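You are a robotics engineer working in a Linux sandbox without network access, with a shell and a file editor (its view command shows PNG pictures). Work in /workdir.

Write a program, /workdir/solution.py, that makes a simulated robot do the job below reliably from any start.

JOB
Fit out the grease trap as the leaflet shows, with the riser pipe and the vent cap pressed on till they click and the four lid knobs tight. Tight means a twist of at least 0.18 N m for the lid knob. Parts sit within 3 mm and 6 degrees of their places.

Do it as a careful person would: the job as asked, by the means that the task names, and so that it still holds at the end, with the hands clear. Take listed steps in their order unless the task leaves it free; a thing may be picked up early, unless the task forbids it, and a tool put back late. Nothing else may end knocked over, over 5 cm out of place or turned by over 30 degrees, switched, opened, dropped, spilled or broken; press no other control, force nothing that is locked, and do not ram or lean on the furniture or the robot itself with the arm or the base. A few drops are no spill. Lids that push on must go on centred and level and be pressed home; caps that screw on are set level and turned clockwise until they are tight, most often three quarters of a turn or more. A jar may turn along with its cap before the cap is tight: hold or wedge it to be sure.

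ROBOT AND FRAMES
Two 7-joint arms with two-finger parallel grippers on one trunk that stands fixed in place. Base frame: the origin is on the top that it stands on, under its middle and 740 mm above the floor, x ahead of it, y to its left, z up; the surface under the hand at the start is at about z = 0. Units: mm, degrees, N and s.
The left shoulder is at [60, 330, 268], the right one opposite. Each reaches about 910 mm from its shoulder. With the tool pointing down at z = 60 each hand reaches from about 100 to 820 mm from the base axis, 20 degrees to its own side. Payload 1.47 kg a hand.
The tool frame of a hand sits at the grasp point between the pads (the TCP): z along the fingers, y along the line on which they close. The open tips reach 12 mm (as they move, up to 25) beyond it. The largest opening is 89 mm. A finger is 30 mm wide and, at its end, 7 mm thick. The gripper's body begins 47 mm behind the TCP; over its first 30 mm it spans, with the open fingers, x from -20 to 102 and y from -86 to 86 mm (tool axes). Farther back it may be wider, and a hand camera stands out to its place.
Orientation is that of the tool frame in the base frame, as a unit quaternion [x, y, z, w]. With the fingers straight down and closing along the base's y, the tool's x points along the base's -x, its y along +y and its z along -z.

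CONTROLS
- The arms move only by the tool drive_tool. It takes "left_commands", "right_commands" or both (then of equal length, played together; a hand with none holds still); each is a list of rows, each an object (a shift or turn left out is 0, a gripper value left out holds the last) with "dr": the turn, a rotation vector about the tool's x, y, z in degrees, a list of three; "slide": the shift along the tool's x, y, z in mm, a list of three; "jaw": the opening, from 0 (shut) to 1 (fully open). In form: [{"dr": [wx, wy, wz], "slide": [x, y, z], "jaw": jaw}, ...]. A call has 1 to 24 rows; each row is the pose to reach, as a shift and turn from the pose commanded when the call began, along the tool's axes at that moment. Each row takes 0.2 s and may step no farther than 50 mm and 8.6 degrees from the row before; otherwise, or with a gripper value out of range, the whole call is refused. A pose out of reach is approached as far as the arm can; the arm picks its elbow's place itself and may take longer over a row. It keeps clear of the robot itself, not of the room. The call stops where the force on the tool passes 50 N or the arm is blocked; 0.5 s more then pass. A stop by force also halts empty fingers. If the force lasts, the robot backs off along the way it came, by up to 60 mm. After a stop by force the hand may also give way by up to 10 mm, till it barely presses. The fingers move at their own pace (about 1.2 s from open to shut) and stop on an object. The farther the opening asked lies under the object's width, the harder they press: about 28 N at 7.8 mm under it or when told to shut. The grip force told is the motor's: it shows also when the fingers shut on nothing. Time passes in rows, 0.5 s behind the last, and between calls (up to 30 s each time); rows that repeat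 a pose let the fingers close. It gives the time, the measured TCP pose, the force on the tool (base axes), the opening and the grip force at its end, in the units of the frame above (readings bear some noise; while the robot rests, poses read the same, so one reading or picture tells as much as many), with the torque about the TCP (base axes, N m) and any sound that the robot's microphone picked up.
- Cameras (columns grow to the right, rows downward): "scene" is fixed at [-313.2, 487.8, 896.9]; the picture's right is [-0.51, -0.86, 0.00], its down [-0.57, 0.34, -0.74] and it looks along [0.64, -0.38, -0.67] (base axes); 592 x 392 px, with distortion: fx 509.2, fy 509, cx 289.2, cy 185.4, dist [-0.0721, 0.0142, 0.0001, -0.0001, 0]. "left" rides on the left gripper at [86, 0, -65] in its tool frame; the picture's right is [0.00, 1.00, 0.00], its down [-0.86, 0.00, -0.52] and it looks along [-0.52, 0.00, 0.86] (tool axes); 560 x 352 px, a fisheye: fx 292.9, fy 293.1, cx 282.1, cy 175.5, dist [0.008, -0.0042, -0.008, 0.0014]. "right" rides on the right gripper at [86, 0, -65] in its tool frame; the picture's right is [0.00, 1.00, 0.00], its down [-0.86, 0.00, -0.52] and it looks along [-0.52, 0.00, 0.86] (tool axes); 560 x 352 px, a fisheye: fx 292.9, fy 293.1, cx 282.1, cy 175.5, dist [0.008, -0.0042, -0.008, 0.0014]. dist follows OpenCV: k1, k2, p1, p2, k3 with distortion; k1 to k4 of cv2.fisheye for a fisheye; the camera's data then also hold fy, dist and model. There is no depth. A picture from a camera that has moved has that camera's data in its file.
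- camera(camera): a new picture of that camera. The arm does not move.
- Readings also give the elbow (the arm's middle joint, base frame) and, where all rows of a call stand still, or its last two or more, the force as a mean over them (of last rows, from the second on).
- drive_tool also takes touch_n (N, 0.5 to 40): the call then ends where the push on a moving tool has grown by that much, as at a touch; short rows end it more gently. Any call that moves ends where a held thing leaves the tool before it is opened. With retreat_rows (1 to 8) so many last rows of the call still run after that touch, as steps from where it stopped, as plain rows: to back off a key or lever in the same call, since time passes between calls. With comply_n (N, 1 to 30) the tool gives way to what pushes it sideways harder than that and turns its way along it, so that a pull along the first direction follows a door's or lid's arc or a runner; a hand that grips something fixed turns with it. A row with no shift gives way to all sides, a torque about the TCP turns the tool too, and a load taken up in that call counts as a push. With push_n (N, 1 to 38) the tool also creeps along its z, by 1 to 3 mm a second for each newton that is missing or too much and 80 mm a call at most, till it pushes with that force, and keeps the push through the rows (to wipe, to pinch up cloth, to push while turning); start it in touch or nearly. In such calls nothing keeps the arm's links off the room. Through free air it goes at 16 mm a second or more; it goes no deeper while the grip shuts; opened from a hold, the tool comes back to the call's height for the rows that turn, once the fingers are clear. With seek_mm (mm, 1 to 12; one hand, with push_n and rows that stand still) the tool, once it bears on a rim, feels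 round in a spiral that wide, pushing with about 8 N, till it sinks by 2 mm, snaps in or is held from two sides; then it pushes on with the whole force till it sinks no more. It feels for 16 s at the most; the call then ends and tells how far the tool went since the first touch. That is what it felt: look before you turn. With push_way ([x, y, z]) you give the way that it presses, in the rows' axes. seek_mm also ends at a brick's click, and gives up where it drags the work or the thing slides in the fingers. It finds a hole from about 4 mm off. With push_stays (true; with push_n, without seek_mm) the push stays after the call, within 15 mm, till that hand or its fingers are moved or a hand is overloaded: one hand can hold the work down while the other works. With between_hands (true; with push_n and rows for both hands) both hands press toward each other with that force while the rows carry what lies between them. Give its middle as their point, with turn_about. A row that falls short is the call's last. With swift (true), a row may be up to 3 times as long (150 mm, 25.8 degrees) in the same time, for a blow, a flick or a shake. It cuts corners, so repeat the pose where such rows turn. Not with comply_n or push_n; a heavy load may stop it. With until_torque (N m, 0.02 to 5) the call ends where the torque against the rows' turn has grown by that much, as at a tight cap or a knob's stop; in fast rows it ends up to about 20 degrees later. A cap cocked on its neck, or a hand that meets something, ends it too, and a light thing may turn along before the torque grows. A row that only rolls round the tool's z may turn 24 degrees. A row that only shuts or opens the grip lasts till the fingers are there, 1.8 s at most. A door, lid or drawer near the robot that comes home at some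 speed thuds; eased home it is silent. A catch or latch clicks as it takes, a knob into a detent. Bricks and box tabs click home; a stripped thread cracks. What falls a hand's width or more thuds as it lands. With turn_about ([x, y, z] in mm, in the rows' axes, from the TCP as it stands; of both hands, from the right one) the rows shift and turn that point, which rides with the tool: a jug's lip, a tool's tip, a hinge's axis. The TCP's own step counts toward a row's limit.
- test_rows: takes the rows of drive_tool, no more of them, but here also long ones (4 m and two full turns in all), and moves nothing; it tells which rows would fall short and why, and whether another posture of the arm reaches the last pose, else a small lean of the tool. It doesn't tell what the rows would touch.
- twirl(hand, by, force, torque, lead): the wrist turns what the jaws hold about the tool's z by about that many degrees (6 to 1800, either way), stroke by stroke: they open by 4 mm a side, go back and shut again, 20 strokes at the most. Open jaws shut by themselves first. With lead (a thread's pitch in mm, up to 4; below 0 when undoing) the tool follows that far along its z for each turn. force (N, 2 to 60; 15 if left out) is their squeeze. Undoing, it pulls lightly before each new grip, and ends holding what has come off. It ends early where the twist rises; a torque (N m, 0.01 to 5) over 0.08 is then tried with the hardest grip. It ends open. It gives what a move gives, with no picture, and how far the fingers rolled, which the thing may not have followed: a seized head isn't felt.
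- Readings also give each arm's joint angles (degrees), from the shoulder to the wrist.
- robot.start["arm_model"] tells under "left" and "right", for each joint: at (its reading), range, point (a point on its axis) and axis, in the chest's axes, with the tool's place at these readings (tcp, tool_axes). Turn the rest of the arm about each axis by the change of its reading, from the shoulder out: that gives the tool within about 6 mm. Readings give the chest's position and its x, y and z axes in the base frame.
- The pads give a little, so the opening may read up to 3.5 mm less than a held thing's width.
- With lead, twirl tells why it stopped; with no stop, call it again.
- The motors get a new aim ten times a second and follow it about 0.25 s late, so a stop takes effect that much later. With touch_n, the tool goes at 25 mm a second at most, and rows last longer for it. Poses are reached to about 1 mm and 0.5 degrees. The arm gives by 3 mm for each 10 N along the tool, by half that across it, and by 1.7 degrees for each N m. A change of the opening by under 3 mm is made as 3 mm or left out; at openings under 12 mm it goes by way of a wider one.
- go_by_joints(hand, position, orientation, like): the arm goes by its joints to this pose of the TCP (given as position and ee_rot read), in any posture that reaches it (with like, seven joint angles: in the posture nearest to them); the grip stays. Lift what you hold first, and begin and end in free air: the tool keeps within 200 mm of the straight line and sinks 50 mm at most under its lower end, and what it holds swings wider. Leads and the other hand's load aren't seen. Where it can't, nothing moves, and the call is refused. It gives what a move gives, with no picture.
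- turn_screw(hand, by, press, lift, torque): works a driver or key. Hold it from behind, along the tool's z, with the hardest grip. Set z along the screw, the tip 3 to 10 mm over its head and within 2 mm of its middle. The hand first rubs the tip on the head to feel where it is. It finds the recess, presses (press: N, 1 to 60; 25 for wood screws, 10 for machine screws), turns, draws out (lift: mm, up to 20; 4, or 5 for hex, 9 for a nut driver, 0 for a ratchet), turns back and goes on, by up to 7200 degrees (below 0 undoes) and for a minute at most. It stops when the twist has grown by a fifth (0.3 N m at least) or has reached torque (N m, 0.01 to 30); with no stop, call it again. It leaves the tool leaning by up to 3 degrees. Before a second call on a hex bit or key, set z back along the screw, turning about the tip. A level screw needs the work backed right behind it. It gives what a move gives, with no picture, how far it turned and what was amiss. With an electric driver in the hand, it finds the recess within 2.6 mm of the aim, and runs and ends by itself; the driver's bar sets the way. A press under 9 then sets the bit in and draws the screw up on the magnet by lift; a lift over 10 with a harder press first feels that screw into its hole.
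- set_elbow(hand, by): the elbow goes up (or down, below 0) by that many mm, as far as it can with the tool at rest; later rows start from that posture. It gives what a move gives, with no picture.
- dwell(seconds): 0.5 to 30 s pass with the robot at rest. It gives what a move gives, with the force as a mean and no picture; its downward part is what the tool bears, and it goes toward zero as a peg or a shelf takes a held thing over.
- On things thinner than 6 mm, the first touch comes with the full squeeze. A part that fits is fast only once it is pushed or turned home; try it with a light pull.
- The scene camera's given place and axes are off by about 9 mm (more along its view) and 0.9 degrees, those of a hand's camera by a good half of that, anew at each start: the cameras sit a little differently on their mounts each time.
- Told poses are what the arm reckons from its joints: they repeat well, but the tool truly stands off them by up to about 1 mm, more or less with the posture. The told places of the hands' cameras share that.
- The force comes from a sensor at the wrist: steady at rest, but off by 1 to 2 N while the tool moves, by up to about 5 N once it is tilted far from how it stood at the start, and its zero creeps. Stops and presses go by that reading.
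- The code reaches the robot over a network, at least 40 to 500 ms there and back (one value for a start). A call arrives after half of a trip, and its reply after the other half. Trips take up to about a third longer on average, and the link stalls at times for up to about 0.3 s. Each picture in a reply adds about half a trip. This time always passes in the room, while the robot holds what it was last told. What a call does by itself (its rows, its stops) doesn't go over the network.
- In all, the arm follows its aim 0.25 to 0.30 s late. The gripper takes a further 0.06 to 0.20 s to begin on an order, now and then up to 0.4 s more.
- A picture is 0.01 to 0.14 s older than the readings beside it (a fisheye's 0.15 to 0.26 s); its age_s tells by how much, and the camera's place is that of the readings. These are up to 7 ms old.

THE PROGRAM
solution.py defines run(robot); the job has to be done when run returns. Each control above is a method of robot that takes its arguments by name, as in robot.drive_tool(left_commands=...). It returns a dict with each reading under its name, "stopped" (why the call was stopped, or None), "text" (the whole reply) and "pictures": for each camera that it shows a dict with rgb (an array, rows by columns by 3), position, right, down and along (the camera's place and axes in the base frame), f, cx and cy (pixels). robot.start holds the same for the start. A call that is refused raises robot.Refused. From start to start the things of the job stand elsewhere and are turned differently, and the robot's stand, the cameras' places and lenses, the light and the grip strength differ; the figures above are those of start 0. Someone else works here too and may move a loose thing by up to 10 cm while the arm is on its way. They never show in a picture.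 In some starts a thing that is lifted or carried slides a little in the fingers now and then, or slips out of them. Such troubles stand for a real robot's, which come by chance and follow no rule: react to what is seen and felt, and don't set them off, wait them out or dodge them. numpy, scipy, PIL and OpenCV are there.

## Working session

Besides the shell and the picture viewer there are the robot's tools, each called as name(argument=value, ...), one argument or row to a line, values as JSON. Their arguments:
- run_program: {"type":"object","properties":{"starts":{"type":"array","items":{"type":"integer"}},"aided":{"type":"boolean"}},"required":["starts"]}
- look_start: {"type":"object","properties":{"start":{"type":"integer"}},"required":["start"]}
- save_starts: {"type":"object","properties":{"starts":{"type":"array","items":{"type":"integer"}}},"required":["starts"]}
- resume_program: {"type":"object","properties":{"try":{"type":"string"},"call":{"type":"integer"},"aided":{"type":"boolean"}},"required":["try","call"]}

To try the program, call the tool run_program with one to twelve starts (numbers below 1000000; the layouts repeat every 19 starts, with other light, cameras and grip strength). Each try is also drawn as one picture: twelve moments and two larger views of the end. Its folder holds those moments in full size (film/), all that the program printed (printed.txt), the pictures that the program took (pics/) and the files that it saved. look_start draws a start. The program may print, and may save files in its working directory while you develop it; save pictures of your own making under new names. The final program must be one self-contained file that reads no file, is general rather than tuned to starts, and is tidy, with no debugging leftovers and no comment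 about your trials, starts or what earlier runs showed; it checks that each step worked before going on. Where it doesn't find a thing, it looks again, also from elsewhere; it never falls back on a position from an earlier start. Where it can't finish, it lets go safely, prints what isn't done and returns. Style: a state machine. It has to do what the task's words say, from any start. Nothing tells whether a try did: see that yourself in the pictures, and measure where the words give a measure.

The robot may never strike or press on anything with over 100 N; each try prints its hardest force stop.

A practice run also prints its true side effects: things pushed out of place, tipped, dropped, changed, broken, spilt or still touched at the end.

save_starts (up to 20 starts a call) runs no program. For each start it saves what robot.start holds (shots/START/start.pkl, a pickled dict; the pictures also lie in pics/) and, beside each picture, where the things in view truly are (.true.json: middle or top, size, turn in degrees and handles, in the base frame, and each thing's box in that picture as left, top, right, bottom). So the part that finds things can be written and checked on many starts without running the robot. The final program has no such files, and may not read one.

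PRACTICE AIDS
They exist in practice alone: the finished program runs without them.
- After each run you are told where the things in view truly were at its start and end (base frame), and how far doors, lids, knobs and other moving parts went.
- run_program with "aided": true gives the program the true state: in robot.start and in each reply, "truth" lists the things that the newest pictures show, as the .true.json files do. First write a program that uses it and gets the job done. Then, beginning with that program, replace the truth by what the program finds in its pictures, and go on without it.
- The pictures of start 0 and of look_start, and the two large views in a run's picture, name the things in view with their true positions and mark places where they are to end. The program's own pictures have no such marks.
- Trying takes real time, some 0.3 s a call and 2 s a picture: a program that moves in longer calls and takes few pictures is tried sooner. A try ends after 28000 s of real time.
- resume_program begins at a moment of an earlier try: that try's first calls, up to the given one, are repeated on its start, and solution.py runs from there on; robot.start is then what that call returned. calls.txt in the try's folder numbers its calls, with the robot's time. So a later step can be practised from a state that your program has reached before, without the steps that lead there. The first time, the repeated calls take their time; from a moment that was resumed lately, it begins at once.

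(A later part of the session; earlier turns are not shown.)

```bash
cd /workdir; cat src/d_view.py src/e_fit.py
```

```text
# ---------------------------------------------------------------------------
# Hand cameras and their pictures
# ---------------------------------------------------------------------------

WOOD = np.array([1.125, 1.0, 0.845])         # the table's colour under white light


class Camera:
    """A fisheye on a gripper; its mount and colour balance are refined by calibrate()."""

    def __init__(self, picture):
        self.focal = np.array([picture["f"], picture["fy"]])
        self.centre = np.array([picture["cx"], picture["cy"]])
        self.series = np.r_[np.asarray(picture["dist"])[::-1], 1.0]
        self.size = np.array(picture["rgb"].shape[1::-1])
        self.mount = NOMINAL_MOUNT
        self.gains = np.ones(3)

    def pixels(self, points):
        radius = np.hypot(points[..., 0], points[..., 1]) + 1e-9
        angle = np.arctan2(radius, points[..., 2])
        bent = angle * np.polyval(self.series, np.minimum(angle, 1.3) ** 2)
        return self.centre + self.focal * points[..., :2] * (bent / radius)[..., None]

    def rays(self, pixels):
        xy = (pixels - self.centre) / self.focal
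        angle = bent = np.linalg.norm(xy, axis=-1, keepdims=True) + 1e-9
        for _ in range(4):
            angle = bent / np.polyval(self.series, angle ** 2)
        return np.concatenate([xy * np.sin(angle) / bent, np.cos(angle)], axis=-1)

    def covers(self, pixels, border=3):
        inside = np.all((pixels > border) & (pixels < self.size - 1 - border), axis=-1)
        return inside & (np.linalg.norm((pixels - self.centre) / self.focal, axis=-1) < 1.02)


def sample(image, pixels):
    shape = pixels.shape[:-1]
    grid = pixels.reshape(-1, shape[-1], 2).astype(np.float32)
    values = cv2.remap(image, grid, None, cv2.INTER_LINEAR, borderMode=cv2.BORDER_REPLICATE)
    return values.reshape(shape + image.shape[2:])


class View:
    """One picture, with the tool pose and opening it was taken at."""

    def __init__(self, camera, rgb, tool, opening, load=()):
        self.camera, self.rgb, self.tool, self.opening = camera, rgb, tool, opening
        self.gripper = moved(fingers(opening) + PALM[:1] + list(load), tool)

    @property
    def eye(self):
        return self.tool @ self.camera.mount

    def project(self, points):
        return self.camera.pixels(apply(inv(self.eye), points))

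    def on_plane(self, pixels, z):
        eye = self.eye
        way = self.camera.rays(np.asarray(pixels, float)) @ eye[:3, :3].T
        return eye[:3, 3] + way * (z - eye[2, 3]) / way[..., 2:]

    def sees(self, points, solids=(), grow=1.5):
        """Which points are in the picture and hidden neither by the gripper nor by the solids."""
        seen = self.camera.covers(self.project(points))
        for solid in [*self.gripper, *solids]:
            seen[seen] = ~solid.hides(points[seen], self.eye[:3, 3], grow)
        return seen

    def clear_pixels(self, solids=(), grow=2.5):
        """A mask of the pixels that show neither the gripper nor the solids."""
        grid = np.stack(np.meshgrid(*(np.arange(1, n, 3) for n in self.camera.size)), axis=-1).astype(float)
        eye = self.eye
        far = eye[:3, 3] + 1500 * self.camera.rays(grid) @ eye[:3, :3].T
        clear = self.camera.covers(grid)
        for solid in [*self.gripper, *solids]:
            clear[clear] = ~solid.hides(far[clear], eye[:3, 3], grow)
        return cv2.resize(clear.astype(np.float32), tuple(self.camera.size))

    @cached_property
    def tones(self):
        """The picture in logarithms of balanced colour."""
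        smooth = cv2.GaussianBlur(self.rgb.astype(np.float32), (0, 0), 0.7)
        return np.log(smooth * self.camera.gains.astype(np.float32) + 12)

    def share(self, colour):
        """How far each pixel has the named colour, from 0 to 1."""
        level = self.tones[..., 1]
        red, yellow = self.tones[..., 0] - level, level - self.tones[..., 2]
        plain = ramp(red, -0.15, -0.08) * ramp(yellow, -0.25, -0.15)
        return {
            "red": lambda: ramp(red, 0.35, 0.6) * ramp(yellow, 0.35, 0.2),
            "orange": lambda: ramp(red, 0.4, 0.55) * ramp(yellow, 0.25, 0.4),
            "yellow": lambda: ramp(yellow, 0.45, 0.65) * ramp(red, 0.55, 0.4),
            "green": lambda: ramp(red, -0.08, -0.15) * ramp(yellow, -0.08, 0),
            "blue": lambda: ramp(yellow, -0.15, -0.3),
            "wood": lambda: ramp(red + yellow, 0.1, 0.17) * ramp(red, 0.4, 0.3) * ramp(yellow, 0.6, 0.45),
            "paper": lambda: ramp(red + yellow, 0.22, 0.14) * plain,
            "grey": lambda: ramp(red + yellow, 0.16, 0.08) * plain,
            "dark": lambda: ramp(cv2.blur(level, (41, 41)) - level, 0.15, 0.5),
            "black": lambda: plain * ramp(yellow, 0.6, 0.4) * np.maximum(
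                ramp(np.percentile(level[::4, ::4], 70) - level, 0.25, 0.8), 0.8 * ramp(red + yellow, 0.16, 0.08)),
        }[colour]().astype(np.float32)


def plane_grid(z, step, x=(-80, 720), y=(-960, 960)):
    X, Y = np.meshgrid(np.arange(*x, step), np.arange(*y, step), indexing="ij")
    return np.stack([X, Y, np.full(X.shape, z)], axis=-1).astype(float)


def search_edges(view, tones, edges, reach):
    """Looks across each predicted edge for the nearest strong one.

    Gives the pixels found, the normals, and a strength from 0 to 1."""
    pixels = view.project(edges[:, :3])
    along = unit(view.project(edges[:, :3] + 0.5 * edges[:, 3:]) - pixels)
    normal = along[:, ::-1] * (-1, 1)
    offsets = np.arange(-reach - 1.5, reach + 1.51, 0.5)
    across = pixels[:, None] + offsets[:, None] * normal[:, None]
    profile = sum(sample(tones, across + side * along[:, None]) for side in (-1.2, 0, 1.2)) / 3
    change = profile[:, 4:] - profile[:, :-4]
    grey = change.mean(axis=-1)
    slope = np.sqrt(grey ** 2 + 1.5 * ((change - grey[..., None]) ** 2).sum(axis=-1))
    peak = (slope[:, 1:-1] >= slope[:, :-2]) & (slope[:, 1:-1] > slope[:, 2:])
    strength = slope[:, 1:-1] ** 2 / (slope[:, 1:-1] ** 2 + 0.12 ** 2)
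    best = np.argmax(peak * strength * np.exp(-(offsets[3:-3] / reach) ** 2), axis=1)
    rows = np.arange(len(edges))
    a, b, c = (slope[rows, best + k] for k in range(3))
    offset = offsets[3:-3][best] + 0.25 * np.clip((a - c) / np.minimum(a - 2 * b + c, -1e-6), -1, 1)
    return pixels + offset[:, None] * normal, normal, (peak * strength)[rows, best]


# ---------------------------------------------------------------------------
# Calibration of a hand camera against the table's grain and its own fingers
# ---------------------------------------------------------------------------

def balance_colours(camera, views):
    """Wood is the most common warm colour around the robot; it serves as the colour reference."""
    grid = plane_grid(0, 12, (0, 640), (-450, 450)).reshape(-1, 3)
    colours = np.vstack([sample(v.rgb, v.project(grid[v.sees(grid)])[None])[0] for v in views]).astype(float)
    colours = colours[(colours.max(axis=1) < 250) & (colours.min(axis=1) > 50)]
    warmth = colours[:, 0] / colours[:, 2]
    low, high = np.percentile(warmth, (60, 88))
    wood = colours[(warmth >= low) & (warmth <= high)]
    camera.gains = WOOD / np.median(wood / wood[:, 1:2], axis=0)


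def is_wood(tones):
    red, blue = tones[..., 0] - tones[..., 1], tones[..., 1] - tones[..., 2]
    return (red > -0.03) & (red < 0.27) & (blue > -0.02) & (blue < 0.47)


def match_grain(views, reach, step=1.5, half=10):
    """Spots on the table that two views both show, as rows (view, view, pixel, pixel)."""
    grid = plane_grid(0, step)
    maps = []
    for view in views:
        pixels = view.project(grid)
        tones = sample(view.tones, pixels)
        steep = unit(view.eye[:3, 3] - grid)[..., 2] > 0.55
        usable = (sample(view.clear_pixels(), pixels) > 0.99) & steep & is_wood(cv2.blur(tones, (5, 5)))
        usable = cv2.erode(usable.astype(np.uint8), np.ones((2 * half + 1,) * 2))
        edge = half + reach + 1
        usable[:edge] = usable[-edge:] = usable[:, :edge] = usable[:, -edge:] = 0
        grain = tones[..., 1] + tones[..., 2]
        maps.append((cv2.GaussianBlur(grain, (0, 0), 0.8) - cv2.GaussianBlur(grain, (0, 0), 4), usable))
    matches = []
    for i, j in itertools.combinations(range(len(views)), 2):
        spots = cv2.goodFeaturesToTrack(maps[i][0], 50, 0.02, 14, mask=maps[i][1] & maps[j][1], blockSize=7)
        for col, row in [] if spots is None else spots[:, 0].astype(int):
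            patch, field_ = (maps[k][0][row - n:row + n + 1, col - n:col + n + 1] for k, n in ((i, half), (j, half + reach)))
            score = cv2.matchTemplate(field_, patch, cv2.TM_CCOEFF_NORMED)
            r, c = np.unravel_index(score.argmax(), score.shape)
            if score[r, c] < 0.75 or min(r, c) == 0 or max(r, c) == 2 * reach:
                continue
            n = score[r - 1:r + 2, c - 1:c + 2].astype(float)
            mixed = (n[2, 2] + n[0, 0] - n[0, 2] - n[2, 0]) / 4
            curve = np.array([[n[2, 1] + n[0, 1] - 2 * n[1, 1], mixed], [mixed, n[1, 2] + n[1, 0] - 2 * n[1, 1]]])
            if np.linalg.eigvalsh(curve)[1] < -0.02:
                move = np.array([r, c]) - reach - np.linalg.solve(curve, [n[2, 1] - n[0, 1], n[1, 2] - n[1, 0]]) / 2
                spot = grid[row, col]
                matches.append([i, j, *views[i].project(spot), *views[j].project(spot + [*move * step, 0])])
    return np.array(matches).reshape(-1, 6)


def finger_outline(opening):
    """The straight outlines of the open fingers as the camera sees them."""
    edges = []
    for s in (-1, 1):
        pad = s * opening / 2 + 0.6
        edges += [line((16, pad + 3 * s, 9.05), (16, pad + 6 * s, 9.05), 0.4),
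                  line((10, pad, 10.3), (-10, pad, 10.3), 1.5),
                  line((-14.25, pad, 6), (-14.25, pad, -10), 1.5),
                  line((16, pad + 6.4 * s, 8), (16, pad + 6.4 * s, 0), 1.0)]
    return np.vstack(edges)


def calibrate(camera, views):
    """Refines the camera's mount; gives the median mismatch on the table in mm."""
    balance_colours(camera, views)
    tools = np.array([view.tool for view in views])
    blend = View(camera, np.percentile([view.rgb for view in views], 75, axis=0), np.eye(4), views[0].opening)
    edges = finger_outline(np.mean([view.opening for view in views]))
    six = np.zeros(6)
    for reach, finger_reach in ((13, 0), (4, 7), (0, 3)):
        if reach:
            matches = match_grain(views, reach)
            pairs = [(matches[:, k].astype(int), camera.rays(matches[:, 2 + 2 * k:4 + 2 * k])) for k in (0, 1)]
        found, normal, strength = search_edges(blend, blend.tones, edges, max(finger_reach, 1))

        def misfit(six):
            mount = NOMINAL_MOUNT @ twist(six)
            spots = []
            for index, rays in pairs:
                eyes = (tools @ mount)[index]
                way = (eyes[:, :3, :3] @ rays[..., None])[..., 0]
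                spots.append(eyes[:, :2, 3] - way[:, :2] * eyes[:, 2:3, 3] / way[:, 2:])
            off = np.sum((camera.pixels(apply(inv(mount), edges[:, :3])) - found) * normal, axis=1)
            return np.r_[(spots[0] - spots[1]).ravel(), off * strength * bool(finger_reach), six / [60, 60, 60, 6, 6, 6]]

        weights = np.r_[np.full(2 * len(matches), min(1, 100 / max(len(matches), 1))), np.ones(len(edges) + 6)]
        fit = least_squares(misfit, six, f_scale=0.7,
                            loss=lambda z: weights * np.array([np.log1p(z), 1 / (1 + z), -1 / (1 + z) ** 2]))
        six = fit.x
        camera.mount = NOMINAL_MOUNT @ twist(six)
    return np.median(np.abs(fit.fun[:2 * len(matches)])) if len(matches) > 40 else np.inf


# ---------------------------------------------------------------------------
# Fitting a model's edges to pictures
# ---------------------------------------------------------------------------

@dataclass
class Model:
    """A thing in its own frame: origin in the middle of its foot, z up."""
    name: str
    solids: list
    edges: np.ndarray
    barrels: list = field(default_factory=list)     # cylinders whose flanks count as edges
    marks: list = field(default_factory=list)       # pairs of points and a colour that tell its ends apart
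    painted: int = None                             # how many of the solids bear its colour, if not all

    @cached_property
    def skin(self):
        return skin(self.solids, 12)

    @cached_property
    def middle(self):
        return (self.skin.min(axis=0) + self.skin.max(axis=0)) / 2

    @cached_property
    def radius(self):
        return np.linalg.norm(self.skin - self.middle, axis=1).max()

    @cached_property
    def paint(self):
        """Points just under its coloured surface."""
        points = skin(self.solids[:self.painted], 6 if self.painted else 12)
        return points + 0.15 * ((points.min(axis=0) + points.max(axis=0)) / 2 - points)

    def outline(self, T, view, others=()):
        """The edges that view shows of the model at T, in the model's frame."""
        eye = apply(inv(T), view.eye[:3, 3])
        edges = np.vstack([self.edges] + [flanks(barrel, eye) for barrel in self.barrels])
        seen = view.sees(apply(T, edges[:, :3]), others)
        for solid in self.solids:
            seen[seen] = ~solid.hides(edges[seen, :3], eye, -0.45)
        return edges[seen]


def placed(T, edges):
    return np.hstack([apply(T, edges[:, :3]), edges[:, 3:] @ T[:3, :3].T])


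# How far a fit may move a pose: shifts in mm, then turns in degrees.
SLIDE = np.array([20, 20, 0, 0, 0, 0])
SLIGHTLY = np.array([1, 1, 0, 0, 0, 1])
PLANAR = np.array([20, 20, 0, 0, 0, 20])
FREE = np.array([20, 20, 10, 5, 5, 20])
TUMBLING = np.array([20, 20, 20, 15, 15, 20])


def fit_pose(model, T, views, freedom, reaches=(6, 4, 2.5, 2), others=(), axes=np.eye(3)):
    """Moves the model from T onto the edges in the views.

    Gives the pose and its support, the share of its visible edges that the pictures bear out."""
    free = np.asarray(freedom) > 0
    stiffness = np.diag(1 / np.asarray(freedom, float)[free] ** 2)
    tones = [view.tones for view in views]
    total, support = np.zeros(6), 0.0
    for reach in reaches:
        centre = apply(T, model.middle)
        rows, misses, strengths = [], [], []
        for view, tone in zip(views, tones):
            edges = placed(T, model.outline(T, view, others))
            if len(edges) < 8:
                continue
            found, normal, strength = search_edges(view, tone, edges, reach)
            pixels = view.project(edges[:, :3])
            slope = np.stack([np.sum((view.project(edges[:, :3] + step) - pixels) * normal, axis=1)
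                              for step in np.eye(3)], axis=1)
            rows.append(np.hstack([slope @ axes, np.radians(np.cross(edges[:, :3] - centre, slope)) @ axes]))
            misses.append(np.sum((found - pixels) * normal, axis=1))
            strengths.append(strength)
        if not rows:
            return T, 0.0
        J, miss, strength = np.vstack(rows)[:, free], np.concatenate(misses), np.concatenate(strengths)
        step = np.zeros(free.sum())
        for scale in np.geomspace(reach, reach / 3, 5):
            weight = strength / (1 + ((miss - J @ step) / scale) ** 2) ** 2
            step = np.linalg.solve((J.T * weight) @ J + stiffness, (J.T * weight) @ miss - stiffness @ total[free])
        support = float(np.mean(strength * np.exp(-((miss - J @ step) / 1.2) ** 2)))
        six = np.zeros(6)
        six[free] = step
        total += six
        frame = pose(centre, axes)
        T = frame @ twist(six) @ inv(frame) @ T
    return T, support
```

```bash
cd /workdir; cat src/g_find.py src/h_scene.py
```

```text
# ---------------------------------------------------------------------------
# Finding things
# ---------------------------------------------------------------------------

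CELL = 3.0
VIVID = ("red", "yellow", "blue")


@dataclass
class Sign:
    """How a thing in one attitude shows from above: a patch of colour at some height."""
    colour: str
    height: float
    half: tuple                     # half the patch's length and width, or its radius
    attitudes: list                 # the thing's poses that give this patch, seen from its middle on the ground


def round_attitudes(length, radius):
    return [np.eye(4), on_side(length, length / 2, 180)] + turned(on_side(length, radius), 8)


def roughly(*attitudes):
    return [turn(z=yaw) @ T for T in attitudes for yaw in (0, -4, 4, -8, 8)]


SIGNS = {
    "tank": [Sign("grey", RIM, (135, 96), [np.eye(4)])],
    "closed tank": [Sign("grey", RIM + LID_THICKNESS, (135, 96), [np.eye(4)])],
    "lid": [Sign("grey", 17, (135, 96), [shift(z=10), np.eye(4)])],
    "leaflet": [Sign("paper", 0, (45, 210), turned(shift(x=-45), 2))],
    "inlet baffle": [Sign("red", 98, (7, 27), roughly(np.eye(4))),
                     Sign("red", 9, (9, 27), roughly(*turned(on_side(2 * 94, 6.1, 87.2), 2)))],
    "outlet baffle": [Sign("blue", 94, (7, 27), roughly(np.eye(4))),
                      Sign("blue", 9, (9, 27), roughly(*turned(on_side(2 * 90, 6.1, 87.1), 2)))],
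    "basket": [Sign("yellow", 60, (34, 64), roughly(np.eye(4), *turned(on_side(70, 33), 2)))],
    "riser": [Sign("grey", 20, (27, 20), turned(on_side(52, 19.3), 2)),
              Sign("grey", 45, (21,), [np.eye(4), on_side(52, 26, 180)])],
    "knob": [Sign("black", 14, (15,), round_attitudes(20, 13.5))],
    "cap": [Sign("blue", 12, (16,), round_attitudes(19, 15))],
}


def overhead(views, masks, colours, z):
    """The mean share of the colours on the plane at height z, and how well each cell was seen."""
    grid = plane_grid(z, CELL)
    total, weight = np.zeros((2,) + grid.shape[:2], np.float32)
    for view, mask in zip(views, masks):
        eye = view.eye[:3, 3]
        near = np.hypot(grid[..., 0] - eye[0], grid[..., 1] - eye[1]) < 2.3 * (eye[2] - z)
        if not near.any():
            continue
        window = tuple(slice(k.min(), k.max() + 1) for k in np.nonzero(near))
        pixels = view.project(grid[window])
        seen = ramp(sample(mask, pixels), 0.8, 1) * ramp(unit(eye - grid[window])[..., 2], 0.4, 0.8)
        seen *= view.camera.covers(pixels)
        total[window] += seen * sample(sum(view.share(colour) for colour in colours), pixels)
        weight[window] += seen
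    return total / (weight + 1e-3), np.minimum(weight, 1)


def best_run(values):
    """The slice with the largest sum."""
    sums = np.r_[0, np.cumsum(values)]
    end = np.argmax(sums - np.minimum.accumulate(sums))
    return slice(np.argmin(sums[:end + 1]), end)


def patch_kernels(half, yaw, border):
    """The inside of a patch and a border around it, on the overhead grid."""
    n = int((np.linalg.norm(half) + 1.5 * border + 3) / CELL)
    cells = np.stack(np.mgrid[-n:n + 1, -n:n + 1, 0:1], axis=-1)[:, :, 0] * CELL
    shape = cylinder(half[0], (-999, 999)) if len(half) == 1 else box(*half, 999).moved(turn(z=yaw))
    distance = shape.distance(cells)
    inside = ramp(distance, 1, -2) * (distance > -2 * border)
    around = ramp(distance, 0, 3) * (distance < border + 2)
    return [(kernel / kernel.sum()).astype(np.float32) for kernel in (inside, around)]


def spot(sign, views, masks, ground, region, count):
    """The likeliest places of a sign, as pairs of a score and the pose of the patch's middle on the ground."""
    share, seen = overhead(views, masks, [sign.colour], ground + sign.height)
    small = max(sign.half) < 40
    yaws = [0] if len(sign.half) == 1 else np.arange(0, 180, 10 if small else 4)
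    scores = []
    for yaw in yaws:
        inside, around = ([cv2.filter2D(image, -1, kernel, borderType=cv2.BORDER_CONSTANT) for image in (share * seen, seen)]
                          for kernel in patch_kernels(sign.half, yaw, 8 if small else 14))
        scores.append(inside[0] / np.maximum(inside[1], 0.6) - (around[0] + 0.02) / (around[1] + 0.04))
    best, which = np.max(scores, axis=0) * region, np.argmax(scores, axis=0)
    grid, places = plane_grid(ground, CELL), []
    while len(places) < count and best.max() > 0.25:
        cell = np.unravel_index(best.argmax(), best.shape)
        places.append((float(best[cell]), flat(*grid[cell], yaws[which[cell]])))
        best[np.linalg.norm(grid - grid[cell], axis=-1) < 1.7 * max(sign.half)] = 0
    return places


def view_worth(model, T, view, others):
    """Grows with how many of the model's edges the view shows, and how large."""
    pixels = view.project(apply(T, model.outline(T, view, others)[:, :3])).astype(np.float32)
    return len(pixels) * np.sqrt(cv2.contourArea(cv2.convexHull(pixels))) if len(pixels) > 2 else 0.0


def best_views(model, T, views, others, count):
    worth = [view_worth(model, T, view, others) for view in views]
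    return [views[k] for k in np.argsort(worth)[::-1][:count] if worth[k] > 0.25 * max(worth)]


def match(model, guesses, views, others, freedom):
    """Fits each guess; gives the pairs of pose and support, the best first."""
    fits = [fit_pose(model, T, views, freedom, (7, 4), others) for T in guesses]
    fits = [fit_pose(model, T, views, freedom, (3, 2, 2), others) for T, _ in sorted(fits, key=lambda fit: -fit[1])[:4]]
    return sorted(fits, key=lambda fit: -fit[1])


END_FOR_END = shift(z=52) @ turn(y=180)
HALF_TURN = turn(z=180)


def mark_evidence(model, T, views, others):
    """Positive where the model's marks show as at T, negative where they show as with it turned half round."""
    evidence = 0.0
    for view, (marks, colour), (sign, P) in itertools.product(views, model.marks, ((1, T), (-1, T @ HALF_TURN))):
        points = apply(P, marks)
        points = points[view.sees(points, others) & view.sees(points, moved(model.solids, P), -1.0)]
        if len(points) > 3:
            evidence += 2 * sign * float(sample(view.share(colour), view.project(points)[None]).mean())
    return evidence


def socket_evidence(T, views, others):
    """Positive where the riser's wide socket lies at the foot of T, negative where it lies at the top.

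    The socket shows by its width and by the thin line of its step."""
    widths, lines = [], []
    for view in views:
        eye = apply(inv(T), view.eye[:3, 3])
        if not 27 < angle_between(eye - (0, 0, 26), UP) < 153:
            continue
        swell = []
        for zone in ((2, 14), (38, 50)):
            edges = flanks(cylinder(19.2, zone), eye, 1.0)
            points, outward = apply(T, edges[:, :3]), unit(edges[:, :3] * (1, 1, 0)) @ T[:3, :3].T
            found, normal, strength = search_edges(view, view.tones, placed(T, edges), 4)
            pixels = view.project(points)
            offset = np.sum((found - pixels) * normal, axis=1) / np.sum((view.project(points + outward) - pixels) * normal, axis=1)
            offset[~view.sees(points, others) | (strength < 0.15)] = np.nan
            swell.append([np.nanmedian(side) if np.isfinite(side).sum() > 4 else np.nan for side in offset.reshape(2, -1)])
        widths.append(np.clip(np.sum(np.subtract(*swell)) / 2, -1, 1))
        contrast = []
        for z in (16, 36):
            arc = ring(19.2, z, count=90)[:, :3]
            arc = arc[(np.sum(unit(arc * (1, 1, 0)) * unit(eye - arc), axis=1) > 0.25) & view.sees(apply(T, arc), others)]
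            if len(arc) < 10:
                break
            strips = apply(T, arc[:, None] + np.arange(-4, 4.1, 0.25)[:, None] * UP)
            profile = sample(view.tones, view.project(strips)).mean(axis=(0, 2))
            contrast.append(np.abs(2 * profile[6:-6] - profile[:-12] - profile[12:]).max())
        if len(contrast) == 2:
            lines.append(np.clip((contrast[0] - contrast[1]) / 0.08, -1, 1))
    return float(np.nansum(widths) + np.sum(lines))


# ---------------------------------------------------------------------------
# Finding a thing that has fallen and may lie any way
# ---------------------------------------------------------------------------

def colour_clouds(colour, views, others, region, count):
    """Clouds of points over the region that have the colour in the views that see them, the largest first."""
    grid = plane_grid(0, CELL)[::2, ::2] + np.arange(3, 200, 2 * CELL)[:, None, None, None] * UP
    inside = np.broadcast_to(region[::2, ::2], grid.shape[:3]).copy()
    points, shares = grid[inside], []
    for view in views:
        pixels = view.project(points)
        column, row = np.clip(pixels, 0, view.camera.size - 1).round().astype(int).T
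        shares.append(view.camera.covers(pixels) & (cv2.blur(view.share(colour), (3, 3))[row, column] > 0.4))
    kept = np.sum(shares, axis=0) > 1
    seen = np.array([view.sees(points[kept], others) for view in views])
    votes = (np.array(shares)[:, kept] & seen).sum(axis=0)
    apart = np.min([solid.distance(points[kept]) for solid in others], axis=0) > 2
    kept[kept] = apart & (votes > 1) & (votes > 0.75 * seen.sum(axis=0))
    inside[inside] = kept
    labels, _ = ndimage.label(inside, np.ones((3, 3, 3)))
    sizes = np.bincount(labels[inside], minlength=1)
    return [grid[labels == label] for label in np.argsort(-sizes)[:count] if sizes[label] > 5]


WAYS = ring(1, 0, count=16)[:, :2]


def extent(view, colour, cloud):
    """How far the patch of colour that shows the cloud reaches in each of the ways, or None without such a patch."""
    labels, _ = ndimage.label(cv2.blur(view.share(colour), (3, 3)) > 0.4)
    column, row = view.project(cloud[view.sees(cloud)]).round().astype(int).T
    hits = np.bincount(labels[row, column], minlength=1)
    hits[0] = 0
    pixels = np.argwhere((hits > 0.1 * len(cloud))[np.minimum(labels, len(hits) - 1)] & (labels < len(hits)))
    return (pixels[:, ::-1] @ WAYS.T).max(axis=0) if len(pixels) else None


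def fill_patches(model, T, patches, others):
    """Moves the model from T until its painted part fills the patches, pairs of a view and an extent.

    Gives the pose and the mean miss in pixels."""
    points = np.vstack([solid.skin(8 if solid.round else 200) for solid in model.solids[:model.painted]])
    for _ in range(8):
        frame = pose(apply(T, points).mean(axis=0))
        trials = np.array([apply(frame @ twist(six) @ inv(frame) @ T, points) for six in np.vstack([np.zeros(6), np.eye(6)])])
        misses = []
        for view, reach in patches:
            spread = view.project(trials) @ WAYS.T
            miss = spread.max(axis=1) - reach
            misses.append(miss * ((miss[0] < 0) | view.sees(trials[0], others)[spread[0].argmax(axis=0)]))
        misses = np.hstack(misses)
        J = (misses[1:] - misses[0]).T
        weighted = J.T / np.hypot(1, misses[0] / 3)
        T = frame @ twist(-np.linalg.solve(weighted @ J + 0.3 * np.eye(6), weighted @ misses[0])) @ inv(frame) @ T
    return T, np.abs(misses[0]).mean()


def tumbled_poses(model, cloud, views, others):
    """Poses in which the model would fill a cloud of its colour."""
    colour, centre = SIGNS[model.name][0].colour, cloud.mean(axis=0)
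    patches = [patch for patch in ((view, extent(view, colour, cloud)) for view in views) if patch[1] is not None]
    if len(patches) < 2:
        return []
    if model.barrels:
        attitudes = [pose(rotation=T[:3, :3]) for sign in SIGNS[model.name] for T in sign.attitudes]
    else:
        length = np.linalg.svd(cloud - centre, full_matrices=False)[2][0]
        along = pose(rotation=Rotation.align_vectors([length], [(0, 1, 0)])[0].as_matrix())
        attitudes = [along @ turn(y=roll) for roll in range(0, 360, 10)]
    middle = (model.paint.min(axis=0) + model.paint.max(axis=0)) / 2
    fits = [fill_patches(model, pose(centre) @ T @ pose(-middle), patches, others) for T in attitudes]
    fits = [fit for fit in fits if apply(fit[0], model.skin)[:, 2].min() > -15]
    return [T for T, miss in fits if miss < min(6, 1.5 * min(fit[1] for fit in fits) + 0.5)]


# ---------------------------------------------------------------------------
# What is known of the table
# ---------------------------------------------------------------------------

BOARD_TOP = 8.0
STAND = ([cylinder(radius, z, 60, y) for y in (-330, 330) for radius, z in ((50, (0, 330)), (64, (0, 12)))]
         + [cylinder(48, (0, 85)), box((-100, 75), 30, (80, 110)), cylinder(17, (0, 900), -42)])
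STOCK = {"tank": 1, "lid": 1, "leaflet": 1, "inlet baffle": 1, "outlet baffle": 1, "basket": 1, "riser": 1, "knob": 4, "cap": 1}


@dataclass(eq=False)
class Thing:
    model: Model
    pose: np.ndarray = None         # None while its place isn't known
    seat: np.ndarray = None         # its pose in the tank's frame, once it is in its place
    done: bool = False
    certainty: float = 0.0          # the evidence that it lies that way round and not the other
    lost: bool = False              # it has fallen, and its pose only tells where to look first

    @property
    def name(self):
        return self.model.name

    @property
    def part(self):
        return PARTS[self.name]

    @property
    def colour(self):
        return SIGNS[self.name][0].colour

    @property
    def centre(self):
        return apply(self.pose, self.model.middle)

    @property
    def solids(self):
        return moved(self.model.solids, self.pose)


def patches(mask, least_area, top):
    """Boxes of the given height over the larger patches of an overhead mask."""
    labels, count = ndimage.label(ndimage.binary_opening(mask, iterations=2))
    grid, found = plane_grid(0, CELL), []
    for label in range(1, count + 1):
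        cells = grid[labels == label][:, :2]
        if len(cells) * CELL ** 2 > least_area:
            (x, y), (length, width), yaw = cv2.minAreaRect(cells.astype(np.float32))
            found.append(box(length / 2 + CELL / 2, width / 2 + CELL / 2, (0, top)).moved(flat(x, y, 0, yaw)))
    return found


class Scene:
    def __init__(self):
        self.things = [Thing(MODELS[name]) for name, count in STOCK.items() for _ in range(count)]
        self.tank = self.things[0]
        self.boards, self.racks = [], []
        self.clutter = [box((-60, 720), 960, (0, 135)), box((470, 720), 960, (0, 275))]     # until the table is surveyed
        self.table = self.bare = np.zeros(plane_grid(0, CELL).shape[:2], bool)

    def named(self, name):
        return [thing for thing in self.things if thing.name == name]

    def solids(self, without=()):
        known = [thing for thing in self.things if thing.pose is not None and thing not in without]
        return STAND + self.racks + [solid for thing in known for solid in thing.solids]

    def obstacles(self, without=()):
        return self.solids(without) + self.clutter

    def ground(self, point):
        on_board = any(board.distance(np.r_[point[:2], 1]) < 0 for board in self.boards)
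        return BOARD_TOP if on_board else 0.0

    def close_tank(self):
        """From here on the tank, its lid and what is under the lid count as one thing."""
        self.tank.model = MODELS["closed tank"]
        self.things = [thing for thing in self.things if thing.seat is None]

    def put(self, thing, T):
        """Notes a thing's pose; what sits in the tank goes with the tank."""
        thing.pose = T
        for other in self.things if thing is self.tank else ():
            if other.seat is not None:
                other.pose = T @ other.seat

    def neighbours(self, thing):
        """The loose parts around a thing, the nearest first."""
        apart = {other: clearance(apply(other.pose, other.model.skin), thing.solids, 140) for other in self.things
                 if other is not thing and other.name in PARTS and other.pose is not None and other.seat is None}
        return sorted((other for other in apart if apart[other] < 140), key=apart.get)

    def free_seats(self, thing):
        taken = [other.seat[:2, 3] for other in self.named(thing.name) if other.seat is not None and other is not thing]
        return [seat for seat in thing.part.seats if all(np.linalg.norm(seat[:2, 3] - xy) > 20 for xy in taken)]

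    def map_table(self, views):
        """Finds the table's extent, its bare wood, the green boards and any cloth on it."""
        masks = [view.clear_pixels(STAND) for view in views]
        grid = plane_grid(0, CELL)
        share, seen = overhead(views, masks, ["wood", "green", "orange"], 0)
        evidence = (share - 0.45) * seen
        across = best_run(evidence[(grid[:, 0, 0] > -30) & (grid[:, 0, 0] < 220)].sum(axis=0))
        self.table = np.zeros(share.shape, bool)
        self.table[best_run(evidence[:, across].sum(axis=1)), across] = True
        shares = {colour: cv2.blur(overhead(views, masks, [colour], z)[0], (3, 3)) * self.table
                  for colour, z in (("wood", 0), ("green", BOARD_TOP), ("orange", 30))}
        self.bare = shares["wood"] > 0.35
        self.boards = patches(shares["green"] > 0.4, 3000, BOARD_TOP)
        self.clutter = patches(shares["orange"] > 0.4, 2500, 90)

    def free_spots(self, thing, count=30):
        """Places on bare wood with room around the thing; the roomy, near ones far from the table's edge come first."""
        grid = plane_grid(0, CELL)[::4, ::4]
        room = (ndimage.distance_transform_edt(self.bare) * CELL)[::4, ::4] + 30
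        for solid in self.obstacles([thing]) + self.boards:
            room = np.minimum(room, np.min([solid.distance(grid + z * UP) for z in (4, 60, 115)], axis=0))
        size = thing.model.radius
        inland = ndimage.distance_transform_edt(np.pad(self.table, 1))[1:-1:4, 1:-1:4] * CELL
        worth = np.minimum(room - size, 90) + 0.3 * np.minimum(inland, 280) - 0.08 * np.linalg.norm(grid - thing.centre, axis=-1)
        worth[(room < size + 10) | (inland < max(110, size + 30)) | (grid[..., 0] < 130)] = -np.inf
        spots = []
        while len(spots) < count and np.isfinite(worth.max()):
            spots.append(grid[np.unravel_index(worth.argmax(), worth.shape)])
            worth[np.linalg.norm(grid - spots[-1], axis=-1) < 70] = -np.inf
        return spots
```

```bash
cd /workdir; cat src/i_hand.py src/k_move.py src/l_eyes.py
```

```text
# ---------------------------------------------------------------------------
# Driving one hand
# ---------------------------------------------------------------------------

OUT_OF_REACH = "the pose is out of reach"


class Setback(Exception):
    """A step went wrong in a way that a fresh look and a new plan may mend."""


class TankMoved(Setback):
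    """The tank has to be found anew."""


class Hand:
    def __init__(self, robot, name):
        self.robot, self.name = robot, name
        self.arm = Arm(robot.start, name)
        self.camera = Camera(robot.start["pictures"][name])
        self.parked = False
        self.load = None            # the thing in the fingers
        self.load_pose = None       # its pose in the tool's frame
        self.clicks = 0             # how many clicks its calls have heard
        self.trail = []             # the postures through which it came, the latest first
        self.read(robot.start)
        self.aim = self.tool        # the pose last commanded, from which rows count
        self.arrival = self.tool    # the pose in free air from which it went down

    def read(self, reply):
        def reading(key):
            return np.array(reply[f"{self.name}_{key}"], float)

        self.tool = pose(reading("position"), Rotation.from_quat(reading("ee_rot")).as_matrix())
        self.joints, self.opening = reading("joint angles"), float(reading("opening"))
        self.force, self.moment = reading("ft_force"), reading("moment")
        self.stopped = reply.get("stopped") or ""
        self.clicks += any(sound in str(reply.get("heard")) for sound in ("snap", "click"))

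    @property
    def load_solids(self):
        return moved(self.load.model.solids, self.load_pose) if self.load else []

    def skin(self, step):
        return hand_skin(self.opening, step, (self.load.model, self.load_pose) if self.load else None)

    def drive(self, rows, **options):
        self.read(self.robot.drive_tool(**{f"{self.name}_commands": rows}, **options))
        if self.stopped or "push_n" in options:
            self.aim = self.tool
        else:
            self.aim = self.aim @ twist([*rows[-1].get("slide", (0, 0, 0)), *rows[-1].get("dr", (0, 0, 0))])

    def move(self, goal, step=35.0, **options):
        """Goes straight to goal; tells whether it got there."""
        for _ in range(2):
            start = self.aim
            slide, dr = (inv(start) @ goal)[:3, 3], rotvec(inv(start) @ goal)
            count = int(np.clip(np.ceil(max(np.linalg.norm(slide) / step, np.linalg.norm(dr) / 6)), 1, 24))
            self.drive([{"slide": list(slide * k / count), "dr": list(dr * k / count)} for k in range(1, count + 1)], **options)
            if self.stopped:
                share = np.clip((inv(start) @ self.tool)[:3, 3] @ slide / (slide @ slide + 1e-9), 0, 1)
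                on_line = start @ twist(share * np.r_[slide, dr])
                self.aim = on_line if self.is_at(on_line) else self.tool
                return False
            if self.is_at(goal):
                return True
            self.aim = self.tool
        self.stopped = OUT_OF_REACH
        return False

    def is_at(self, T):
        return np.linalg.norm(self.tool[:3, 3] - T[:3, 3]) < 2.5

    def push_down(self, force, rows=5, way=(0, 0, 0), **options):
        """Presses downward for so many rows, and meanwhile goes along way."""
        slides = np.linspace(np.zeros(3), np.dot(way, self.aim[:3, :3]), rows + 1)[1:]
        self.drive([{"slide": list(slide)} for slide in slides], push_n=force, push_way=list(-self.aim[2, :3]), **options)

    def swing(self, goal, posture):
        reply = self.robot.go_by_joints(hand=self.name, position=list(goal[:3, 3]), like=list(posture),
                                        orientation=list(Rotation.from_matrix(goal[:3, :3]).as_quat()))
        self.trail = [self.joints, *self.trail[:3]]
        self.read(reply)
        self.aim = self.arrival = self.tool if self.stopped else goal

    def rise(self):
        """Goes straight up to the height at which it arrived, or as near to it as the arm can."""
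        height = self.arrival[2, 3] - self.aim[2, 3]
        if height > 3 and not self.move(raised(self.aim, height)):
            if self.stopped != OUT_OF_REACH:
                raise Setback(f"the {self.name} hand was stopped on its way up: {self.stopped}")
            self.arrival = self.tool

    def twirl(self, **options):
        """Tells whether the turning ended at the twist asked for."""
        self.read(self.robot.twirl(hand=self.name, **options))
        self.aim = self.tool
        return "torque" in self.stopped

    def open_to(self, opening):
        if abs(opening - self.opening) > 1.5 or opening == 0:
            self.drive([{"jaw": float(np.clip(opening / FULL_OPENING, 0, 1))}])

    def rest(self):
        self.read(self.robot.dwell(seconds=0.5))

    def look(self):
        self.rest()
        rgb = self.robot.camera(camera=self.name)["pictures"][self.name]["rgb"]
        return View(self.camera, rgb, self.tool, self.opening, self.load_solids)


class Mover:
    """Takes the hands through free air; only one is out at a time."""

    def __init__(self, planner):
        self.planner, self.hands = planner, planner.hands

    def go(self, hand, goal, posture):
        for other in self.hands:
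            if other is not hand:
                self.park(other)
        hand.parked = False
        self.travel(hand, goal, posture)

    def park(self, hand):
        if not hand.parked:
            self.travel(hand, hand.arm.rest_pose, REST)
            hand.parked = True

    def travel(self, hand, goal, posture):
        """Goes by the joints, and by another route where the robot refuses one."""
        hand.rise()
        for attempt in range(3):
            route = next(itertools.islice(self.planner.routes(hand, posture), attempt, None), None)
            if route and self.follow(hand, route, goal):
                return
        self.planner.refused.append((hand, goal))
        raise Setback(f"there is no clear way for the {hand.name} hand")

    @staticmethod
    def follow(hand, route, goal):
        legs = [q for a, b in zip([hand.joints, *route], route) for q in hand.arm.legs(a, b)]
        for q in legs:
            try:
                hand.swing(goal if q is legs[-1] else hand.arm.forward(q)[0][0], q)
            except hand.robot.Refused:
                trace('refused', hand, (hand.joints.round(), np.round(q)))
                return False
            if hand.stopped:
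                raise Setback(f"the {hand.name} hand was stopped on its way: {hand.stopped}")
        return True


# ---------------------------------------------------------------------------
# Looking
# ---------------------------------------------------------------------------

# Poses of the left hand (x, y, z, yaw, pitch) that show its half of the table; the right one mirrors them.
SURVEYS = (
    [(300, 120, 380, 90, 0), (450, 0, 380, 180, 0), (470, 340, 380, 180, 0), (420, 680, 380, 200, 0),
     (280, 560, 380, 90, -15), (300, 480, 380, 270, -5), (330, 100, 380, 270, -15), (300, 200, 360, 35, -20)],
    [(260, -30, 320, 180, 0), (400, 60, 340, 300, -15), (520, 260, 340, 240, -15), (520, 520, 320, 150, -15),
     (330, 720, 320, 160, -10), (160, 680, 320, 260, 0), (360, 330, 320, 140, 0), (260, 140, 320, 140, 0)],
)
LEAST_SUPPORT, AMPLE_SUPPORT = 0.3, 0.5
FARTHER = 110.0                     # mm; how much farther off a hand looks for a thing that may be elsewhere
ROUND_PARTS = ("riser", "knob", "cap")


def colour_match(thing, T, views, others):
    """How much of what the views would show of the thing at T has its colour."""
    points, shares = apply(T, thing.model.paint), []
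    for view in views:
        seen = points[view.sees(points, others)]
        if len(seen):
            shares.append(sample(view.share(thing.colour), view.project(seen)[None])[0])
    return float(np.concatenate(shares).mean()) if shares else 0.0


def distance(thing, a, b):
    """How far the thing's farthest point lies apart in two poses, its symmetry aside."""
    if thing.name in ROUND_PARTS:
        ends = [(0, 0, 0), 2 * thing.model.middle]
        return float(np.linalg.norm(apply(a, ends) - apply(b, ends), axis=1).max())
    count = PARTS[thing.name].symmetry if thing.name in PARTS else 1
    return float(min(np.linalg.norm(apply(a @ turn(z=360 * k / count), thing.model.skin) - apply(b, thing.model.skin), axis=1).max()
                     for k in range(count)))


class Eyes:
    def __init__(self, mover):
        self.mover, self.planner, self.hands = mover, mover.planner, mover.hands
        self.scene = self.planner.scene
        self.surveys = 0

    @property
    def free_hands(self):
        return [hand for hand in self.hands if not hand.load]

    def survey(self):
        """Pictures of the whole table, from other places than the last time."""
        views = []
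        for hand in sorted(self.free_hands, key=lambda hand: hand.parked):
            for x, y, z, yaw, pitch in SURVEYS[self.surveys % len(SURVEYS)]:
                tool = tool_pose((x, y * hand.arm.side, z), yaw * hand.arm.side, pitch)
                try:
                    for posture in hand.arm.postures(tool)[:1]:
                        self.mover.go(hand, tool, posture)
                        hand.open_to(FULL_OPENING)
                        views.append(hand.look())
                except Setback as why:
                    print(f"A view was left out: {why}")
        self.surveys += 1
        return views

    def settle(self, thing, guesses, views):
        """The best fit that one of the guesses leads to, and its support; it rests as guessed unless the views object."""
        others = self.scene.solids([thing])
        views = best_views(thing.model, guesses[0], views, others, 6)
        if not views:
            return guesses[0], 0.0
        fits = match(thing.model, guesses, views, others, PLANAR)
        if thing.name in PARTS:
            loose = match(thing.model, [T for T, _ in fits[:2]], views, others, FREE)[0]
            if loose[1] > fits[0][1] + 0.1:
                return loose
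        return fits[0]

    def candidates(self, thing, views, masks, region, count):
        """Poses that the thing may have in the views, as (worth, support, pose), the likeliest first."""
        found = []
        for sign in SIGNS[thing.name]:
            for score, place in spot(sign, views, masks, BOARD_TOP / 2 * (thing.name in PARTS), region, count):
                ground = self.scene.ground(place[:3, 3]) * (thing.name in PARTS)
                place = raised(place, ground - place[2, 3])
                T, support = self.settle(thing, [place @ attitude for attitude in sign.attitudes], views)
                found.append((score * support, support, T))
        return sorted(found, key=lambda candidate: -candidate[0])

    def tumbled(self, thing, views, region):
        """The like for a thing that may lean or lie any way; it is found by its colour in space."""
        others, found = self.scene.solids([thing]), []
        for cloud in colour_clouds(thing.colour, views, others, region, 2) if thing.colour in VIVID else ():
            guesses = tumbled_poses(thing.model, cloud, views, others)
            for T, support in match(thing.model, guesses, views, others, TUMBLING)[:1]:
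                found.append((0.6 * support * colour_match(thing, T, views, others), support - 0.08, T))
        return found

    def take_stock(self):
        """Surveys the table, calibrates the cameras and notes where everything seems to be."""
        views = self.survey()
        for hand in self.hands:
            own = [view for view in views if view.camera is hand.camera]
            if len(own) < 4:
                raise Setback(f"the {hand.name} camera has too few views")
            calibrate(hand.camera, own)
        self.scene.map_table(views)
        masks = [view.clear_pixels(STAND) for view in views]
        for name, count in STOCK.items():
            things = self.scene.named(name)
            found = self.candidates(things[0], views, masks, self.scene.table, 2 * count)
            for thing, (worth, support, T) in zip(things, found):
                trace('stock', thing, (round(worth, 2), round(support, 2)), T=T)
                if worth > 0.1:
                    self.note(thing, T, best_views(thing.model, T, views, self.scene.solids(), 6))
                    masks = [mask * view.clear_pixels(thing.solids) for mask, view in zip(masks, views)]
        self.scene.racks = [box(10, 54, (0, 25)).moved(thing.pose) for thing in self.scene.things
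                            if thing.name in SLOT_X and thing.pose is not None]

    def look_at(self, thing, count=2, farther=0.0):
        views = []
        for _ in range(4):
            hand, vantages = self.planner.vantages(thing, self.free_hands, count - len(views), farther)
            try:
                for tool, posture in vantages:
                    self.mover.go(hand, tool, posture)
                    if farther:
                        hand.open_to(FULL_OPENING)
                    views.append(hand.look())
                break
            except Setback as why:
                print(f"A view was left out: {why}")
        return views

    def inspect(self, thing):
        """Looks closely where the thing is thought to be, and around; tells whether it was found."""
        farther = FARTHER * thing.lost
        for _ in range(3):
            views = self.look_at(thing, 2 + bool(farther), farther)
            T = self.find_in(thing, views, 150 + farther) if views else None
            if T is None:
                if farther:
                    return False
                farther = FARTHER
                continue
            before = thing.centre
            self.note(thing, T, views)
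            if farther:
                self.review(self.scene.neighbours(thing), views)
            if np.linalg.norm(thing.centre - before) < 35 and not farther:
                break
            farther = 0.0
        return True

    def review(self, things, views):
        """Notes where things now lie that the views show to have been disturbed."""
        for thing in things:
            if self.refit(thing, views, 2 * SLIGHTLY) is None:
                T = self.find_in(thing, views, 130)
                if T is not None:
                    self.note(thing, T, views)

    def find_in(self, thing, views, radius):
        """The thing's pose in the views, within radius of where it is thought to be, or None."""
        others = self.scene.solids([thing])
        masks = [view.clear_pixels(others) for view in views]
        near = np.linalg.norm(plane_grid(0, CELL)[..., :2] - thing.centre[:2], axis=-1) < radius
        found = self.candidates(thing, views, masks, self.scene.table & near, 2)
        guesses = [thing.pose]
        if thing.lost and thing.name in PARTS and self.scene.tank.pose is not None:
            guesses += [self.scene.tank.pose @ raised(seat, height) for seat in self.scene.free_seats(thing)
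                        for height in (0, thing.part.slack)]
        for guess in guesses:
            T, support = self.settle(thing, [guess], views)
            found.append((0.6 * support * colour_match(thing, T, views, others), support, T))
        if thing.lost or max(support for _, support, _ in found) < AMPLE_SUPPORT:
            found += self.tumbled(thing, views, self.scene.table & near)
        trace('inspect', thing, [(round(w, 2), round(s, 2)) for w, s, _ in found], T=max(found, key=lambda candidate: candidate[0])[2])
        found = [(support, T) for worth, support, T in found if worth > 0.15 and support > LEAST_SUPPORT]
        return max(found, key=lambda fit: fit[0])[1] if found else None

    def search(self, thing):
        """Looks over the whole table for the thing, and closely at each likely place."""
        for _ in SURVEYS:
            views = self.survey()
            others = self.scene.solids([thing])
            masks = [view.clear_pixels(others) for view in views]
            places = [T for worth, _, T in self.candidates(thing, views, masks, self.scene.table, 4)[:4] if worth > 0.06]
            if thing.colour in VIVID:
                clouds = colour_clouds(thing.colour, views, others, self.scene.table, 2)
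                places[1:1] = [pose(cloud.mean(axis=0) - thing.model.middle) for cloud in clouds]
            for T in places:
                thing.pose, thing.certainty, thing.lost = T, 0.0, True
                if self.inspect(thing):
                    return True
        thing.pose = None
        return False

    def note(self, thing, T, views):
        """Takes a fitted pose into the scene; the views also tell which way round the thing lies."""
        if thing.name == "riser" or thing.model.marks:
            others = self.scene.solids([thing])
            if thing.name == "riser":
                axis, reversal, evidence = 2, END_FOR_END, socket_evidence(T, views, others)
            else:
                axis, reversal, evidence = 0, HALF_TURN, mark_evidence(thing.model, T, views, others)
            agreement = 0.0 if thing.pose is None else T[:3, axis] @ thing.pose[:3, axis]
            certainty = min(thing.certainty, 4) * np.sign(agreement) * (abs(agreement) > 0.8) + evidence
            T, thing.certainty = T @ reversal if certainty < 0 else T, abs(certainty)
            trace('way', thing, (round(evidence, 1), round(thing.certainty, 1)), T=T)
        self.scene.put(thing, T)
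        thing.lost = False

    def refit(self, thing, views, freedom):
        """The thing's pose refined in the views, or None where they don't show it there."""
        others = self.scene.solids([thing])
        T, support = fit_pose(thing.model, thing.pose, views, freedom, (8, 5, 3, 2, 2), others)
        colour = colour_match(thing, T, views, others)
        trace('refit', thing, (round(support, 2), round(colour, 2), round(distance(thing, T, thing.pose), 1)), T=T)
        return T if support > LEAST_SUPPORT and support * colour > 0.17 else None

    def refit_tank(self, views):
        T = self.refit(self.scene.tank, views, SLIGHTLY)
        if T is None:
            raise TankMoved("the tank is no longer where it was")
        self.scene.put(self.scene.tank, T)

    def refit_load(self, hand, view):
        """Measures how the load sits in the fingers, where it may have slid down or swung."""
        bare = View(view.camera, view.rgb, view.tool, view.opening)
        spin = 0 if hand.load.name in ROUND_PARTS else 1
        pads = view.tool @ shift(z=12)

        def best(guesses, freedom):
            return max((fit_pose(hand.load.model, T, [bare], freedom, (7, 4, 2.5, 2), axes=view.tool[:3, :3]) for T in guesses),
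                       key=lambda fit: fit[1])

        slid = best([raised(view.tool @ hand.load_pose, -drop) for drop in (0, 4, 8, 12, 16)], (1.5, 1, 5, 0, 0, spin))
        swung = best([pads @ turn(y=angle) @ inv(pads) @ slid[0] for angle in (0, -4, 4, -9, 9, -16, 16)], (5, 1, 5, spin, 5, spin))
        T, support = swung if swung[1] > slid[1] + 0.09 else slid
        trace('load', hand.load, [(round(s, 2), (np.r_[(inv(view.tool) @ P @ pose(hand.load.model.middle))[:3, 3] - (hand.load_pose @ pose(hand.load.model.middle))[:3, 3], rotvec(inv(view.tool) @ P @ inv(hand.load_pose))]).round(1).tolist()) for P, s in (slid, swung)], T=T)
        if support > LEAST_SUPPORT:
            hand.load_pose = inv(view.tool) @ T
```

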